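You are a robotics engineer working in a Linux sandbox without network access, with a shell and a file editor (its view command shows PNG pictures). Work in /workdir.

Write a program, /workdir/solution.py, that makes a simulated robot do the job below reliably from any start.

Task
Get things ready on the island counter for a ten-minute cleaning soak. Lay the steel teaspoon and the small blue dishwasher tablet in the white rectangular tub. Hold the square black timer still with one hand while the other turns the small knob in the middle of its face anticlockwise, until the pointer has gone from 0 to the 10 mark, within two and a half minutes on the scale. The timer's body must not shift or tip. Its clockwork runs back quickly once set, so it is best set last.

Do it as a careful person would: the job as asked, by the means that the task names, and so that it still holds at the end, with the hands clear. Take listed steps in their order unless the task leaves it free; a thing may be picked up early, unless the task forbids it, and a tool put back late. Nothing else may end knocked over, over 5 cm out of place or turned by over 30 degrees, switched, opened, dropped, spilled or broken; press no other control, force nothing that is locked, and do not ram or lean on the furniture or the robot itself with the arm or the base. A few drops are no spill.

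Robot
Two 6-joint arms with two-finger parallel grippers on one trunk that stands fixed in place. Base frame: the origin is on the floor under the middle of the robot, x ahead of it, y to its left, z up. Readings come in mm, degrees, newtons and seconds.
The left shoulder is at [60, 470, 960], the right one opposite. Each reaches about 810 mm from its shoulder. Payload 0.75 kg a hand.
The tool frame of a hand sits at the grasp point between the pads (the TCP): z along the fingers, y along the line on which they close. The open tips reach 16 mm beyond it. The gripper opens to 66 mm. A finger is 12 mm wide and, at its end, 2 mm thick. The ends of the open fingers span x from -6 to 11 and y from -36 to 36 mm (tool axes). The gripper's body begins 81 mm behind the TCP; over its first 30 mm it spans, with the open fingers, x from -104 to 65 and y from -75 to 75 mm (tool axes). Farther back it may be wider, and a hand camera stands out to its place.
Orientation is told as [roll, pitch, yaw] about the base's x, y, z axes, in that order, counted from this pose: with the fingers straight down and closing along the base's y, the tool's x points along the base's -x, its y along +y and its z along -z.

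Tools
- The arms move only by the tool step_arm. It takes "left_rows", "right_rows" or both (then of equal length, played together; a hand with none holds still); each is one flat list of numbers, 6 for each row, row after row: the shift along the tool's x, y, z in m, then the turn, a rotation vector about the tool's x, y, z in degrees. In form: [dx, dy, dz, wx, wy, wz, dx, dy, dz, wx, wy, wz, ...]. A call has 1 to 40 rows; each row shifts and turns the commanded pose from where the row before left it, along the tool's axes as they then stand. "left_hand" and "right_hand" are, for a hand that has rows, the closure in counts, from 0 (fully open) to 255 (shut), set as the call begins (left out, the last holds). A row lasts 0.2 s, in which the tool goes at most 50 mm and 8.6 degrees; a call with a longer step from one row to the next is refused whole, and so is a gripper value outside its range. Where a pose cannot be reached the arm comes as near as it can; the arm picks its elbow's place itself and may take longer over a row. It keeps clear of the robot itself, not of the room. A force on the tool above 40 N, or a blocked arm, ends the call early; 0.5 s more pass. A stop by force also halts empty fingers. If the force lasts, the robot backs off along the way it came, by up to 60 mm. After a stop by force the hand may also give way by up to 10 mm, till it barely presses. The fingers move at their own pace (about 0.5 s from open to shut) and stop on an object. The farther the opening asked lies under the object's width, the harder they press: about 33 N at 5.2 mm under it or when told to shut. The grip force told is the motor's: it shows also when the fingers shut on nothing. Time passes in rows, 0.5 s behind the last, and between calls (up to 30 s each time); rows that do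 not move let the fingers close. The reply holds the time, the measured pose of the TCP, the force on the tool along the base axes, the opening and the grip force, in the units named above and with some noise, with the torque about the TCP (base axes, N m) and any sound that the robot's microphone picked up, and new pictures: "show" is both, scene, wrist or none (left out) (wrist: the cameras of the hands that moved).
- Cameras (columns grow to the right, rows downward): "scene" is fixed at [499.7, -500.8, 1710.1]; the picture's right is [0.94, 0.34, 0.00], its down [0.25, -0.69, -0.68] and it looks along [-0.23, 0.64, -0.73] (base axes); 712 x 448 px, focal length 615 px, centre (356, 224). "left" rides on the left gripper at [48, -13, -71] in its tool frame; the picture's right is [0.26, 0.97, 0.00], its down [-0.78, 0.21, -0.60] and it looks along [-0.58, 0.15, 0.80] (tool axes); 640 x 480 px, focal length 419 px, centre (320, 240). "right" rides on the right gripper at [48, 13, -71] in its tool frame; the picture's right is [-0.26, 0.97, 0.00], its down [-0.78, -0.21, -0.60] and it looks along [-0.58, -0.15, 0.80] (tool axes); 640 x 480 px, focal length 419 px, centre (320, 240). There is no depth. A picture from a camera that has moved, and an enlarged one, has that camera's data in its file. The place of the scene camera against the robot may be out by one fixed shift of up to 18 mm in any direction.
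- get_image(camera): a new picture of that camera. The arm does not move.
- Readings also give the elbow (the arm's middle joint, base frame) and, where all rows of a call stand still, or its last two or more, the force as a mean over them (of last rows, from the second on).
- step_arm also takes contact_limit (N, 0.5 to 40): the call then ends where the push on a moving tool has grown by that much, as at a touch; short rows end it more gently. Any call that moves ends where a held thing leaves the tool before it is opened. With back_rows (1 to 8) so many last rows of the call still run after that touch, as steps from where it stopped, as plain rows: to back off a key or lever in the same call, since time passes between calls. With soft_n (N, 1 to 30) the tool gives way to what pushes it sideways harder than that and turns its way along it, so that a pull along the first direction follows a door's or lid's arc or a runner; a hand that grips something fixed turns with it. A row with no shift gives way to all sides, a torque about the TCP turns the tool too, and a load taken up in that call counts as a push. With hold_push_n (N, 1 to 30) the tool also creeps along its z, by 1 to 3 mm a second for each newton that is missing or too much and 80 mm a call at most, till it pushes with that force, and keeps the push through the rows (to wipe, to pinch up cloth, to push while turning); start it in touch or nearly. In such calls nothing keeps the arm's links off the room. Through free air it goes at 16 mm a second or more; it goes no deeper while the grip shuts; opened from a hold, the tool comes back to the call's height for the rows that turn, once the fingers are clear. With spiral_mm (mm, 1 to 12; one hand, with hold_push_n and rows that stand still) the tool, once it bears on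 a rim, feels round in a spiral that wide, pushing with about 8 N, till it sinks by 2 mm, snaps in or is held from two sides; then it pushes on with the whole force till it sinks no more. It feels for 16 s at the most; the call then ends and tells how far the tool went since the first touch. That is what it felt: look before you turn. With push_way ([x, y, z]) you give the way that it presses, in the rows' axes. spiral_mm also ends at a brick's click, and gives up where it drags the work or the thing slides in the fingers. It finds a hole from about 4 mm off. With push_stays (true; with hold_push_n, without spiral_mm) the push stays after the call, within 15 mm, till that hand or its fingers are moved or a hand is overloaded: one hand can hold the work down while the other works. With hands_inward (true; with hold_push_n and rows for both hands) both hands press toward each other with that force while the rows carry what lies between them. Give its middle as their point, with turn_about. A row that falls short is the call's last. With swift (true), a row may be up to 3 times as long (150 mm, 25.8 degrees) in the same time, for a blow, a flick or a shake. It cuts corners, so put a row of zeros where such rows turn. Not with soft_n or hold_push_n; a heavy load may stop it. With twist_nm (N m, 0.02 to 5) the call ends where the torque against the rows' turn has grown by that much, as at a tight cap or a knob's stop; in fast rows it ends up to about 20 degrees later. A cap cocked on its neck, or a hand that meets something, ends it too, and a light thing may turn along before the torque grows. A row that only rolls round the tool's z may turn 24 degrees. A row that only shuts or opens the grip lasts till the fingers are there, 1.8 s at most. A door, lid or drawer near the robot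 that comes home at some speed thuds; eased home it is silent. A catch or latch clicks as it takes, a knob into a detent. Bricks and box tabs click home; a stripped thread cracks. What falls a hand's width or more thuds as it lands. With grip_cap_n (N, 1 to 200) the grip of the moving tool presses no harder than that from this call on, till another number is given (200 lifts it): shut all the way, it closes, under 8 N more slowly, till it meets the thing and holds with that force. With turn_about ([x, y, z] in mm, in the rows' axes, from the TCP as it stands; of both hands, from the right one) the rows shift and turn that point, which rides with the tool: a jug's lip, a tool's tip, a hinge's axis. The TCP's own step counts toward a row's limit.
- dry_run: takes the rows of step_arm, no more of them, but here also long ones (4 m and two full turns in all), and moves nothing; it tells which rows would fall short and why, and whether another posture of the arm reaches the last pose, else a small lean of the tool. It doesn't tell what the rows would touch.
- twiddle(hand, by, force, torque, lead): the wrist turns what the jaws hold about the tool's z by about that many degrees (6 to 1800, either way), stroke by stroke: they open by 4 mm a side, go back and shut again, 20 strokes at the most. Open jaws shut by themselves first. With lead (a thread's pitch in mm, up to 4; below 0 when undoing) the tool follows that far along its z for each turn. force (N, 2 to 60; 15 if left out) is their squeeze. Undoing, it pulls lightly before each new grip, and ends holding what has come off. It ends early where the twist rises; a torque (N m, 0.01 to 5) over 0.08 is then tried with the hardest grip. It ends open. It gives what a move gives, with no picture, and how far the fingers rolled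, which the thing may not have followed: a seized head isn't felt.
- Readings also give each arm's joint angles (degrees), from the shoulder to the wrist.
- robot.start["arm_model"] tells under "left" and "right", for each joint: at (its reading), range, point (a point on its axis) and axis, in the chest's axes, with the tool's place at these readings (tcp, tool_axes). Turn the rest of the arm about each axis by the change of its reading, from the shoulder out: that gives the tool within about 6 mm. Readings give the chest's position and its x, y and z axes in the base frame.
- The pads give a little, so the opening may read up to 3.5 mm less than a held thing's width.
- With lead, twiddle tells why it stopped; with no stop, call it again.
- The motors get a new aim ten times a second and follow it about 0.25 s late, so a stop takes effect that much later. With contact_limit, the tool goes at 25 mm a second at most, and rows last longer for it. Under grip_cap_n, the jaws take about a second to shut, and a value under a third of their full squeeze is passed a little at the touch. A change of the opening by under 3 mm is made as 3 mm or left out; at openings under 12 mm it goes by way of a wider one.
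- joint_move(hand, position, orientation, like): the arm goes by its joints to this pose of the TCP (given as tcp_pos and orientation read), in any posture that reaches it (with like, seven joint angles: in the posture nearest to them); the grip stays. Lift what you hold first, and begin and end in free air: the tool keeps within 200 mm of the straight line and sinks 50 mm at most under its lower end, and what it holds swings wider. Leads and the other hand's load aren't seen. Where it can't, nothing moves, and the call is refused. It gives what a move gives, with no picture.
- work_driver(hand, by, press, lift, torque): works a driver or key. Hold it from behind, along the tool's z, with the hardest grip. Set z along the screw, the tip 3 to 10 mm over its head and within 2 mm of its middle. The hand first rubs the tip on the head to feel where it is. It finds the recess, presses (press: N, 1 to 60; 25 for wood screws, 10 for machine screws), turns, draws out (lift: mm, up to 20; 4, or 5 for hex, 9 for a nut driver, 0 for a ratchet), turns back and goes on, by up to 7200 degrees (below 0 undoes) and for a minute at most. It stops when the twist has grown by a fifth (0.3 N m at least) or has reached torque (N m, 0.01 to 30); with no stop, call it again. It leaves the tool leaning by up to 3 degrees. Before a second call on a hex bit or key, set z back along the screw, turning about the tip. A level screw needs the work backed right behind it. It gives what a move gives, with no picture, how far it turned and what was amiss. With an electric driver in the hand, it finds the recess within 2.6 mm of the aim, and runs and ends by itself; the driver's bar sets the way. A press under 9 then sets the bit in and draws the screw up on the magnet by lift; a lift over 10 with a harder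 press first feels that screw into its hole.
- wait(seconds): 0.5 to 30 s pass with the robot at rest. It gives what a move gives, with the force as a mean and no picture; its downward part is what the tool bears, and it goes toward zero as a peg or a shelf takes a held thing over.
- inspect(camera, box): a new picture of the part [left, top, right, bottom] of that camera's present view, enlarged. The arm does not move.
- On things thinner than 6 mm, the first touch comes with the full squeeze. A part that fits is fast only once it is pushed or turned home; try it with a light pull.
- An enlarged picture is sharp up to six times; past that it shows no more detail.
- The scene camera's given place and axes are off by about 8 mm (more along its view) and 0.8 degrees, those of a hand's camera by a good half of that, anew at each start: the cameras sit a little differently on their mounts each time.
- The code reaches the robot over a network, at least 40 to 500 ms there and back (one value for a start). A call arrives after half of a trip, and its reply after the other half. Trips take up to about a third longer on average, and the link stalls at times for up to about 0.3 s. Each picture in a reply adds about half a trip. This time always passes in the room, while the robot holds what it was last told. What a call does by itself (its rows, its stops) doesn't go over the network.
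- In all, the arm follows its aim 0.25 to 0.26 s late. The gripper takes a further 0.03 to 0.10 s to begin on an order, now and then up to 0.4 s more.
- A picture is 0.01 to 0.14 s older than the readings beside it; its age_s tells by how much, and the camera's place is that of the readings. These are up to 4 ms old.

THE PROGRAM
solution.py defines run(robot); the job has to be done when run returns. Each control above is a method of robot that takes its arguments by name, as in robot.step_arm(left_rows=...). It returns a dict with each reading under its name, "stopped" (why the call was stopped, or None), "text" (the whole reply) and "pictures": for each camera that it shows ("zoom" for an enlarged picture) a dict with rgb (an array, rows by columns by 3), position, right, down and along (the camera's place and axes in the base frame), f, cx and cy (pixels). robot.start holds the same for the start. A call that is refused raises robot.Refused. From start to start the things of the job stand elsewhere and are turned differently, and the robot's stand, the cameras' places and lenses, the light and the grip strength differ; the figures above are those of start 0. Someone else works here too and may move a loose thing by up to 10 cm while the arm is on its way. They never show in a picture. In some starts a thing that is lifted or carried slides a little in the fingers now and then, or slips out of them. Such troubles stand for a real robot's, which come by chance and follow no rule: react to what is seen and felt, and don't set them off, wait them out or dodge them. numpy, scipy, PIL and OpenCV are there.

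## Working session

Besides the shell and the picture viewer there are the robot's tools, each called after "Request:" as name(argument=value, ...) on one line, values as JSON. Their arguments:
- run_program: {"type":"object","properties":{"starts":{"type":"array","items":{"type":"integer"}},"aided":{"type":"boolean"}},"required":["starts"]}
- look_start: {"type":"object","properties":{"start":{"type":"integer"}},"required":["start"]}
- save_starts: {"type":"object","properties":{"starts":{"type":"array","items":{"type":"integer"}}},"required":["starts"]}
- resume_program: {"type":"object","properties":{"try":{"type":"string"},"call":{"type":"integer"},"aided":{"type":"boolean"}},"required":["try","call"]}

Start 0 reads:
time_s: 0.0
left_tcp_pos: [273.1, 99.4, 1169.0]
left_orientation: [0.6, 0.3, 0.0]
left_ft_force: [-0.3, 0.8, -0.4]
left_moment: [-0.03, -0.07, -0.01]
left_opening: 66.0
left_grip_force: 0.0
left_joint angles: [60.1, 23.7, 0.0, 34.6, 0.0, 122.5, 60.1]
left_elbow: [146.9, 317.9, 1211.0]
right_tcp_pos: [269.2, -108.3, 1169.7]
right_orientation: [-0.6, 0.3, 0.1]
right_ft_force: [-0.1, 0.7, 1.6]
right_moment: [-0.01, 0.01, -0.03]
right_opening: 66.0
right_grip_force: 0.0
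right_joint angles: [60.0, 20.2, 0.0, 40.1, 0.0, 120.3, 59.8]
right_elbow: [139.9, -332.0, 1220.9]
chest position: [0.1, 0.0, 960.0]
chest axes: [[1.0, 0.0, 0.0], [0.0, 1.0, 0.0], [0.0, 0.0, 1.0]]
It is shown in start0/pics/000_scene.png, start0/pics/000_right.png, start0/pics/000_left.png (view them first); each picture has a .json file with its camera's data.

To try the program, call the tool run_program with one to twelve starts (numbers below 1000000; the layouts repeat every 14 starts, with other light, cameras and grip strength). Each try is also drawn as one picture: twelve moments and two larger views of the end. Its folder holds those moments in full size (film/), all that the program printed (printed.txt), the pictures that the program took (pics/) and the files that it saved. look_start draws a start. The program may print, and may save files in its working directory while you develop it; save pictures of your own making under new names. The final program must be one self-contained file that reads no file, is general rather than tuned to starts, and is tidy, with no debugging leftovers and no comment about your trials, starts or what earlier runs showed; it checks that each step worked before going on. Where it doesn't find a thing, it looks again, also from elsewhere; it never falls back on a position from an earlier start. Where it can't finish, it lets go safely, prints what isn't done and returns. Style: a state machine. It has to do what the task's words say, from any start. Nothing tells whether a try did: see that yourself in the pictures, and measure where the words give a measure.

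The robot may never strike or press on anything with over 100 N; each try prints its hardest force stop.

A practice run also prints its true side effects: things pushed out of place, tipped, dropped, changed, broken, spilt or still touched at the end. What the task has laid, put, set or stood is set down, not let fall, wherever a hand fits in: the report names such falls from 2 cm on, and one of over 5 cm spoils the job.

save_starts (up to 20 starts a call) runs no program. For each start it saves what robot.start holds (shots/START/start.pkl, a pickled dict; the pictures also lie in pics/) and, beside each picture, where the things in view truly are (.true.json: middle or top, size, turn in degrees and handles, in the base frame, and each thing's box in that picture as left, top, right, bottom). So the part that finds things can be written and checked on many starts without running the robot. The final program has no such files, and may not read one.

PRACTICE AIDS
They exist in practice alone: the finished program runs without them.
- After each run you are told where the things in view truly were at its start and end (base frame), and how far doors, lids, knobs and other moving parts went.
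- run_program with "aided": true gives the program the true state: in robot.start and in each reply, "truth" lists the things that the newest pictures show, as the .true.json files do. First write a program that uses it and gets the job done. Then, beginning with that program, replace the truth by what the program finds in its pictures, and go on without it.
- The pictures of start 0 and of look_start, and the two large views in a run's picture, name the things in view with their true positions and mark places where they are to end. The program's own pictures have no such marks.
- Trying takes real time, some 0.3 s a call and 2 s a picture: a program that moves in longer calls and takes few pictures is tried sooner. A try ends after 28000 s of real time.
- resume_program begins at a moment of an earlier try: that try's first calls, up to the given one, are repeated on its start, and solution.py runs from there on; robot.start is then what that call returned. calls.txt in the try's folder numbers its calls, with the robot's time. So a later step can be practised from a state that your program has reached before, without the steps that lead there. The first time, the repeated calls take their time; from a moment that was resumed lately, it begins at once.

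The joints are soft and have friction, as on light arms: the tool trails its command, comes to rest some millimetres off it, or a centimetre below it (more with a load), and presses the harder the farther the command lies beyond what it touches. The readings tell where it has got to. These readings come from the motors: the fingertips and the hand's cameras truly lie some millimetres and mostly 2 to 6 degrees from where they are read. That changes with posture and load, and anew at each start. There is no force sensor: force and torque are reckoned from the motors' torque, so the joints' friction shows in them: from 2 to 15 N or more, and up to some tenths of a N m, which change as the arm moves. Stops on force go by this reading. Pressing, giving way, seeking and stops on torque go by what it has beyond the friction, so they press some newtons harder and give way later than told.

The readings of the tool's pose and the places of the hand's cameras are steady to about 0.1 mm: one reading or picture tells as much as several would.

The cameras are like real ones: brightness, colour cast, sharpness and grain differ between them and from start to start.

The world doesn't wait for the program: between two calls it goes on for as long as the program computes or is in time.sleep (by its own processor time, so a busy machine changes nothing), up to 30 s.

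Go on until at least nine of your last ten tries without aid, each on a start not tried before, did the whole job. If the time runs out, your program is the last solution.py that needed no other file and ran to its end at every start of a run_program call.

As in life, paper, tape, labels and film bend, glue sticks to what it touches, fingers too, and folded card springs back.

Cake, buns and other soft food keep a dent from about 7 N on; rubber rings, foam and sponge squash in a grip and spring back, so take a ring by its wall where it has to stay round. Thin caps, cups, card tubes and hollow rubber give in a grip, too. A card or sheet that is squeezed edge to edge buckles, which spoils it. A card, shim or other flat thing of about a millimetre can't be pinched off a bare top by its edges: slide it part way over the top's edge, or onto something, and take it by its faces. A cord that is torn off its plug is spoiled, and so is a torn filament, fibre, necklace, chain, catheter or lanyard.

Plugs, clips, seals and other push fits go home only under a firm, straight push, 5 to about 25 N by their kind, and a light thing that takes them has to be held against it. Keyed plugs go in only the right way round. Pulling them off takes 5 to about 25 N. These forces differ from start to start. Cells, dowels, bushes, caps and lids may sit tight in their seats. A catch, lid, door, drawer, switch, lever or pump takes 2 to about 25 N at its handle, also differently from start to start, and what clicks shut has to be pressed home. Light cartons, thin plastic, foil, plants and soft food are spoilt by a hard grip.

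```bash
cd /workdir; ls -laR . | head -50; cat start0/pics/*.json; nproc; python3 -c "import sys,cv2,scipy,numpy;print(sys.version,cv2.__version__,scipy.__version__,numpy.__version__)"
```

```text
.:
total 16
drwxr-xr-x  4 agent agent 4096 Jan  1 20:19 .
drwxr-xr-x 22 root  root  4096 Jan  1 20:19 ..
drwxr-xr-x  2 agent agent 4096 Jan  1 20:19 pics
drwxr-xr-x  3 agent agent 4096 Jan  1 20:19 start0

./pics:
total 8
drwxr-xr-x 2 agent agent 4096 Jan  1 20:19 .
drwxr-xr-x 4 agent agent 4096 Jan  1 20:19 ..

./start0:
total 12
drwxr-xr-x 3 agent agent 4096 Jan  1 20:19 .
drwxr-xr-x 4 agent agent 4096 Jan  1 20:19 ..
drwxr-xr-x 2 agent agent 4096 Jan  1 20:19 pics

./start0/pics:
total 1072
drwxr-xr-x 2 agent agent   4096 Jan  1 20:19 .
drwxr-xr-x 3 agent agent   4096 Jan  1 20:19 ..
-rw-r--r-- 1 agent agent    194 Jan  1  1970 000_left.json
-rw-r--r-- 1 agent agent 336645 Jan  1  1970 000_left.png
-rw-r--r-- 1 agent agent    198 Jan  1  1970 000_right.json
-rw-r--r-- 1 agent agent 365470 Jan  1  1970 000_right.png
-rw-r--r-- 1 agent agent    193 Jan  1  1970 000_scene.json
-rw-r--r-- 1 agent agent 368255 Jan  1  1970 000_scene.png
{"position": [225.1, 85.6, 1239.9], "right": [-0.2549, 0.9669, 0.0132], "down": [0.7796, 0.1973, 0.5944], "along": [0.5722, 0.1618, -0.804], "f": 418.8, "cx": 320.0, "cy": 240.0, "age_s": 0.047}{"position": [221.4, -94.1, 1242.0], "right": [0.2558, 0.9666, -0.0101], "down": [0.7792, -0.1999, 0.5941], "along": [0.5723, -0.1599, -0.8043], "f": 418.8, "cx": 320.0, "cy": 240.0, "age_s": 0.044}{"position": [499.7, -500.8, 1710.1], "right": [0.9388, 0.3445, 0.0], "down": [0.2528, -0.689, -0.6792], "along": [-0.234, 0.6376, -0.734], "f": 615.4, "cx": 356.0, "cy": 224.0, "age_s": 0.052}2
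3.13.15 (main, Aug  5 2026, 12:25:43) [GCC 15.3.0] 4.12.0 1.16.1 2.3.5
```

View /workdir/start0/pics/000_scene.png

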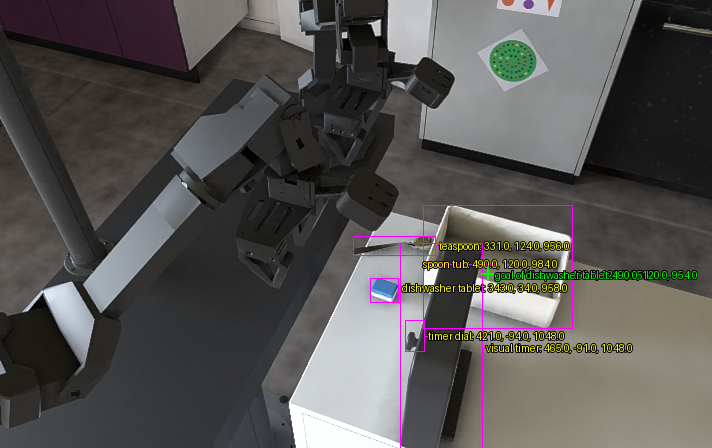

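View /workdir/start0/pics/000_right.png

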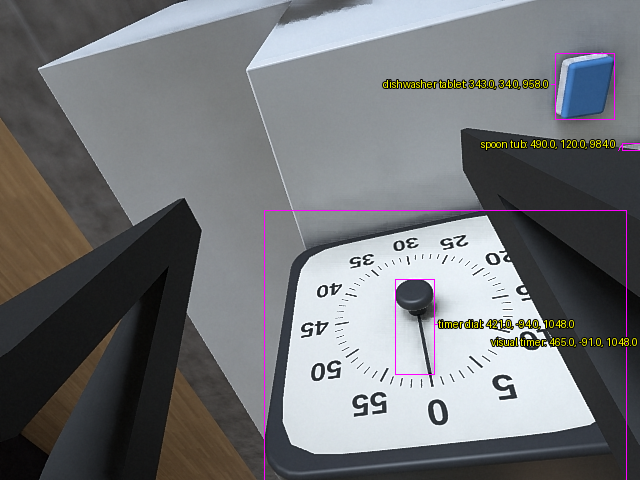

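View /workdir/start0/pics/000_left.png

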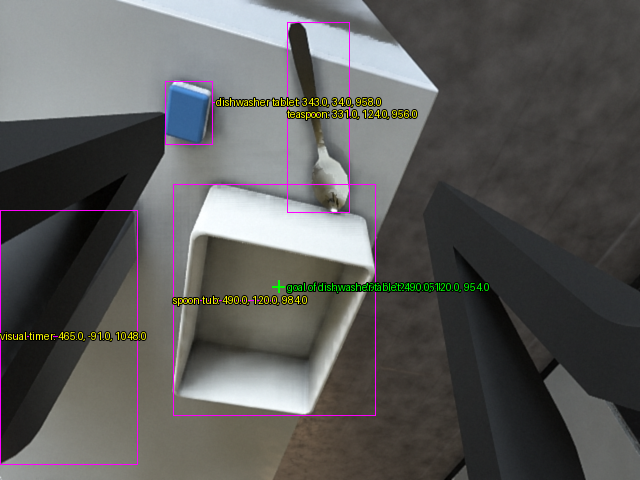

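Request:
save_starts(starts=[0,1,2,3,4,5,6,7,8,9,10,11,12,13,14,15,16,17,18,19])

```text
shots/0: start.pkl, pics/000_scene.true.json, pics/000_right.true.json, pics/000_left.true.json
shots/1: start.pkl, pics/000_scene.true.json, pics/000_right.true.json, pics/000_left.true.json
shots/2: start.pkl, pics/000_scene.true.json, pics/000_right.true.json, pics/000_left.true.json
shots/3: start.pkl, pics/000_scene.true.json, pics/000_right.true.json, pics/000_left.true.json
shots/4: start.pkl, pics/000_scene.true.json, pics/000_right.true.json, pics/000_left.true.json
shots/5: start.pkl, pics/000_scene.true.json, pics/000_right.true.json, pics/000_left.true.json
shots/6: start.pkl, pics/000_scene.true.json, pics/000_right.true.json, pics/000_left.true.json
shots/7: start.pkl, pics/000_scene.true.json, pics/000_right.true.json, pics/000_left.true.json
shots/8: start.pkl, pics/000_scene.true.json, pics/000_right.true.json, pics/000_left.true.json
shots/9: start.pkl, pics/000_scene.true.json, pics/000_right.true.json, pics/000_left.true.json
shots/10: start.pkl, pics/000_scene.true.json, pics/000_right.true.json, pics/000_left.true.json
shots/11: start.pkl, pics/000_scene.true.json, pics/000_right.true.json, pics/000_left.true.json
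shots/12: start.pkl, pics/000_scene.true.json, pics/000_right.true.json, pics/000_left.true.json
shots/13: start.pkl, pics/000_scene.true.json, pics/000_right.true.json, pics/000_left.true.json
shots/14: start.pkl, pics/000_scene.true.json, pics/000_right.true.json, pics/000_left.true.json
shots/15: start.pkl, pics/000_scene.true.json, pics/000_right.true.json, pics/000_left.true.json
shots/16: start.pkl, pics/000_scene.true.json, pics/000_right.true.json, pics/000_left.true.json
shots/17: start.pkl, pics/000_scene.true.json, pics/000_right.true.json, pics/000_left.true.json
shots/18: start.pkl, pics/000_scene.true.json, pics/000_right.true.json, pics/000_left.true.json
shots/19: start.pkl, pics/000_scene.true.json, pics/000_right.true.json, pics/000_left.true.json
```

```bash
cd /workdir; ls shots/0 shots/0/pics; cat shots/0/pics/*.true.json; python3 -c "
import pickle,numpy as np
s=pickle.load(open('shots/0/start.pkl','rb'))
for k,v in s.items():
    if k=='pictures':
        for c,p in v.items(): print(c,{a:(b if a!='rgb' else b.shape) for a,b in p.items()})
    else: print(k,repr(v))
"
```

```text
shots/0:
pics
start.pkl

shots/0/pics:
000_left.json
000_left.png
000_left.true.json
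000_right.json
000_right.png
000_right.true.json
000_scene.json
000_scene.png
000_scene.true.json
{"time_s": 0.0, "things": [{"name": "teaspoon", "centre": [331.0, 124.0, 956.0], "size": [137.0, 27.0, 12.0], "yaw": 27.0, "tilt": 1, "foot_top_z": [949.0, 963.0], "box": [287, 22, 349, 212]}, {"name": "white spoon tub", "top": [490.0, 120.0, 954.0], "size": [182.0, 122.0], "yaw": 0.0}, {"name": "dishwasher tablet", "centre": [343.0, 34.0, 958.0], "size": [36.0, 26.0, 16.0], "yaw": -3.0, "tilt": 0, "foot_top_z": [950.0, 966.0], "box": [165, 81, 212, 144]}, {"name": "visual timer", "centre": [465.0, -91.0, 1048.0], "size": [196.0, 62.0, 196.0], "yaw": -87.0, "tilt": 0, "foot_top_z": [950.0, 1146.0], "box": [0, 210, 137, 464]}, {"name": "timer dial", "centre": [421.0, -94.0, 1048.0], "handles": [[418.0, -94.0, 1048.0]], "moves": "turns", "axis": [-1.0, -0.06, 0.0], "pivot": [434.0, -93.0, 1048.0], "now": 0.0, "shut_open": [0.0, 330.0]}, {"name": "spoon tub", "centre": [490.0, 120.0, 984.0], "size": [190.0, 130.0, 68.0], "yaw": 0.0, "tilt": 0, "foot_top_z": [950.0, 1018.0], "box": [173, 184, 375, 415]}]}{"time_s": 0.0, "things": [{"name": "teaspoon", "centre": [331.0, 124.0, 956.0], "size": [137.0, 27.0, 12.0], "yaw": 27.0, "tilt": 1, "foot_top_z": [949.0, 963.0]}, {"name": "white spoon tub", "top": [490.0, 120.0, 954.0], "size": [182.0, 122.0], "yaw": 0.0}, {"name": "dishwasher tablet", "centre": [343.0, 34.0, 958.0], "size": [36.0, 26.0, 16.0], "yaw": -3.0, "tilt": 0, "foot_top_z": [950.0, 966.0], "box": [555, 53, 614, 119]}, {"name": "visual timer", "centre": [465.0, -91.0, 1048.0], "size": [196.0, 62.0, 196.0], "yaw": -87.0, "tilt": 0, "foot_top_z": [950.0, 1146.0], "box": [264, 210, 626, 480]}, {"name": "timer dial", "centre": [421.0, -94.0, 1048.0], "handles": [[418.0, -94.0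, 1048.0]], "moves": "turns", "axis": [-1.0, -0.06, 0.0], "pivot": [434.0, -93.0, 1048.0], "now": 0.0, "shut_open": [0.0, 330.0], "box": [395, 279, 434, 374]}, {"name": "spoon tub", "centre": [490.0, 120.0, 984.0], "size": [190.0, 130.0, 68.0], "yaw": 0.0, "tilt": 0, "foot_top_z": [950.0, 1018.0], "box": [622, 143, 640, 150]}]}{"time_s": 0.0, "things": [{"name": "teaspoon", "centre": [331.0, 124.0, 956.0], "size": [137.0, 27.0, 12.0], "yaw": 27.0, "tilt": 1, "foot_top_z": [949.0, 963.0], "box": [353, 236, 435, 255]}, {"name": "white spoon tub", "top": [490.0, 120.0, 954.0], "size": [182.0, 122.0], "yaw": 0.0}, {"name": "dishwasher tablet", "centre": [343.0, 34.0, 958.0], "size": [36.0, 26.0, 16.0], "yaw": -3.0, "tilt": 0, "foot_top_z": [950.0, 966.0], "box": [370, 278, 398, 302]}, {"name": "visual timer", "centre": [465.0, -91.0, 1048.0], "size": [196.0, 62.0, 196.0], "yaw": -87.0, "tilt": 0, "foot_top_z": [950.0, 1146.0], "box": [400, 243, 482, 448]}, {"name": "timer dial", "centre": [421.0, -94.0, 1048.0], "handles": [[418.0, -94.0, 1048.0]], "moves": "turns", "axis": [-1.0, -0.06, 0.0], "pivot": [434.0, -93.0, 1048.0], "now": 0.0, "shut_open": [0.0, 330.0], "box": [405, 320, 424, 351]}, {"name": "spoon tub", "centre": [490.0, 120.0, 984.0], "size": [190.0, 130.0, 68.0], "yaw": 0.0, "tilt": 0, "foot_top_z": [950.0, 1018.0], "box": [423, 205, 572, 328]}]}stopped None
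text 'time_s: 0.0\nleft_tcp_pos: [273.1, 99.4, 1169.0]\nleft_orientation: [0.6, 0.3, 0.0]\nleft_ft_force: [-0.3, 0.8, -0.4]\nleft_moment: [-0.03, -0.07, -0.01]\nleft_opening: 66.0\nleft_grip_force: 0.0\nleft_joint angles: [60.1, 23.7, 0.0, 34.6, 0.0, 122.5, 60.1]\nleft_elbow: [146.9, 317.9, 1211.0]\nright_tcp_pos: [269.2, -108.3, 1169.7]\nright_orientation: [-0.6, 0.3, 0.1]\nright_ft_force: [-0.1, 0.7, 1.6]\nright_moment: [-0.01, 0.01, -0.03]\nright_opening: 66.0\nright_grip_force: 0.0\nright_joint angles: [60.0, 20.2, 0.0, 40.1, 0.0, 120.3, 59.8]\nright_elbow: [139.9, -332.0, 1220.9]\nchest position: [0.1, 0.0, 960.0]\nchest axes: [[1.0, 0.0, 0.0], [0.0, 1.0, 0.0], [0.0, 0.0, 1.0]]'
time_s 0.0
left_tcp_pos [273.1, 99.4, 1169.0]
left_orientation [0.6, 0.3, 0.0]
left_ft_force [-0.3, 0.8, -0.4]
left_moment [-0.03, -0.07, -0.01]
left_opening 66.0
left_grip_force 0.0
left_joint angles [60.1, 23.7, 0.0, 34.6, 0.0, 122.5, 60.1]
left_elbow [146.9, 317.9, 1211.0]
right_tcp_pos [269.2, -108.3, 1169.7]
right_orientation [-0.6, 0.3, 0.1]
right_ft_force [-0.1, 0.7, 1.6]
right_moment [-0.01, 0.01, -0.03]
right_opening 66.0
right_grip_force 0.0
right_joint angles [60.0, 20.2, 0.0, 40.1, 0.0, 120.3, 59.8]
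right_elbow [139.9, -332.0, 1220.9]
chest position [0.1, 0.0, 960.0]
chest axes [[1.0, 0.0, 0.0], [0.0, 1.0, 0.0], [0.0, 0.0, 1.0]]
scene {'position': array([ 499.7, -500.8, 1710.1]), 'right': array([0.9388, 0.3445, 0.    ]), 'down': array([ 0.2528, -0.689 , -0.6792]), 'along': array([-0.234 ,  0.6376, -0.734 ]), 'f': 615.4, 'cx': 356.0, 'cy': 224.0, 'age_s': 0.052, 'rgb': (448, 712, 3)}
right {'position': array([ 221.4,  -94.1, 1242. ]), 'right': array([ 0.2558,  0.9666, -0.0101]), 'down': array([ 0.7792, -0.1999,  0.5941]), 'along': array([ 0.5723, -0.1599, -0.8043]), 'f': 418.8, 'cx': 320.0, 'cy': 240.0, 'age_s': 0.044, 'rgb': (480, 640, 3)}
left {'position': array([ 225.1,   85.6, 1239.9]), 'right': array([-0.2549,  0.9669,  0.0132]), 'down': array([0.7796, 0.1973, 0.5944]), 'along': array([ 0.5722,  0.1618, -0.804 ]), 'f': 418.8, 'cx': 320.0, 'cy': 240.0, 'age_s': 0.047, 'rgb': (480, 640, 3)}
arm_model {'left': {'at': [60.11, 23.67, 0.0, 34.59, 0.0, 122.48, 60.07], 'range': [[-175.0, 175.0], [-104.0, 70.0], [0.0, 0.0], [2.0, 178.0], [-175.0, 175.0], [-105.0, 126.0], [-175.0, 175.0]], 'point': [[60.0, 470.0, -48.1], [60.0, 470.0, 0.0], [60.0, 470.0, 0.0], [147.2, 318.3, 250.8], [232.0, 170.8, 356.1], [274.4, 97.1, 408.7], [273.7, 98.3, 303.9]], 'axis': [[0.0, 0.0, -1.0], [0.867, 0.4984, 0.0], [0.0, 0.0, 0.0], [0.867, 0.4984, 0.0], [-0.4238, 0.7373, -0.5261], [0.867, 0.4984, 0.0], [0.0065, -0.0113, 0.9999]], 'slides': [False, False, False, False, False, False, False], 'tcp': [273.1, 99.3, 208.9], 'tool_axes': [[-1.0, -0.0001, 0.0057], [-0.0001, 0.9999, 0.0113], [-0.0057, 0.0113, -0.9999]]}, 'right': {'at': [59.95, 20.24, 0.0, 40.08, 0.02, 120.35, 59.82], 'range': [[-175.0, 175.0], [-104.0, 70.0], [0.0, 0.0], [2.0, 178.0], [-175.0, 175.0], [-105.0, 126.0], [-175.0, 175.0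]], 'point': [[60.0, -470.0, -48.0], [60.0, -470.0, 0.0], [60.0, -470.0, 0.0], [139.9, -331.8, 260.9], [227.0, -181.4, 359.9], [270.5, -106.2, 409.4], [269.8, -107.2, 304.7]], 'axis': [[0.0, 0.0, 1.0], [-0.8656, 0.5007, 0.0], [0.0, 0.0, 0.0], [-0.8656, 0.5007, 0.0], [0.435, 0.752, 0.4952], [-0.8657, 0.5006, 0.0002], [-0.006, -0.0099, -0.9999]], 'slides': [False, False, False, False, False, False, False], 'tcp': [269.3, -108.2, 209.7], 'tool_axes': [[-1.0, -0.0016, 0.0052], [-0.0017, 1.0, -0.0099], [-0.0052, -0.0099, -0.9999]]}}
```

```bash
cd /workdir; mkdir -p my; python3 -c "
import pickle,numpy as np,cv2
for cam in ['scene','left','right']:
  ims=[]
  for i in range(16):
    s=pickle.load(open(f'shots/{i}/start.pkl','rb'))
    im=s['pictures'][cam]['rgb'][:,:,::-1].copy()
    im=cv2.resize(im,(480,int(480*im.shape[0]/im.shape[1])),interpolation=cv2.INTER_AREA)
    cv2.putText(im,str(i),(5,25),0,0.9,(0,255,255),2)
    ims.append(im)
  cv2.imwrite(f'my/all_{cam}.png',np.vstack([np.hstack(ims[r*4:r*4+4]) for r in range(4)]))
"
```

```text
(no output)
```

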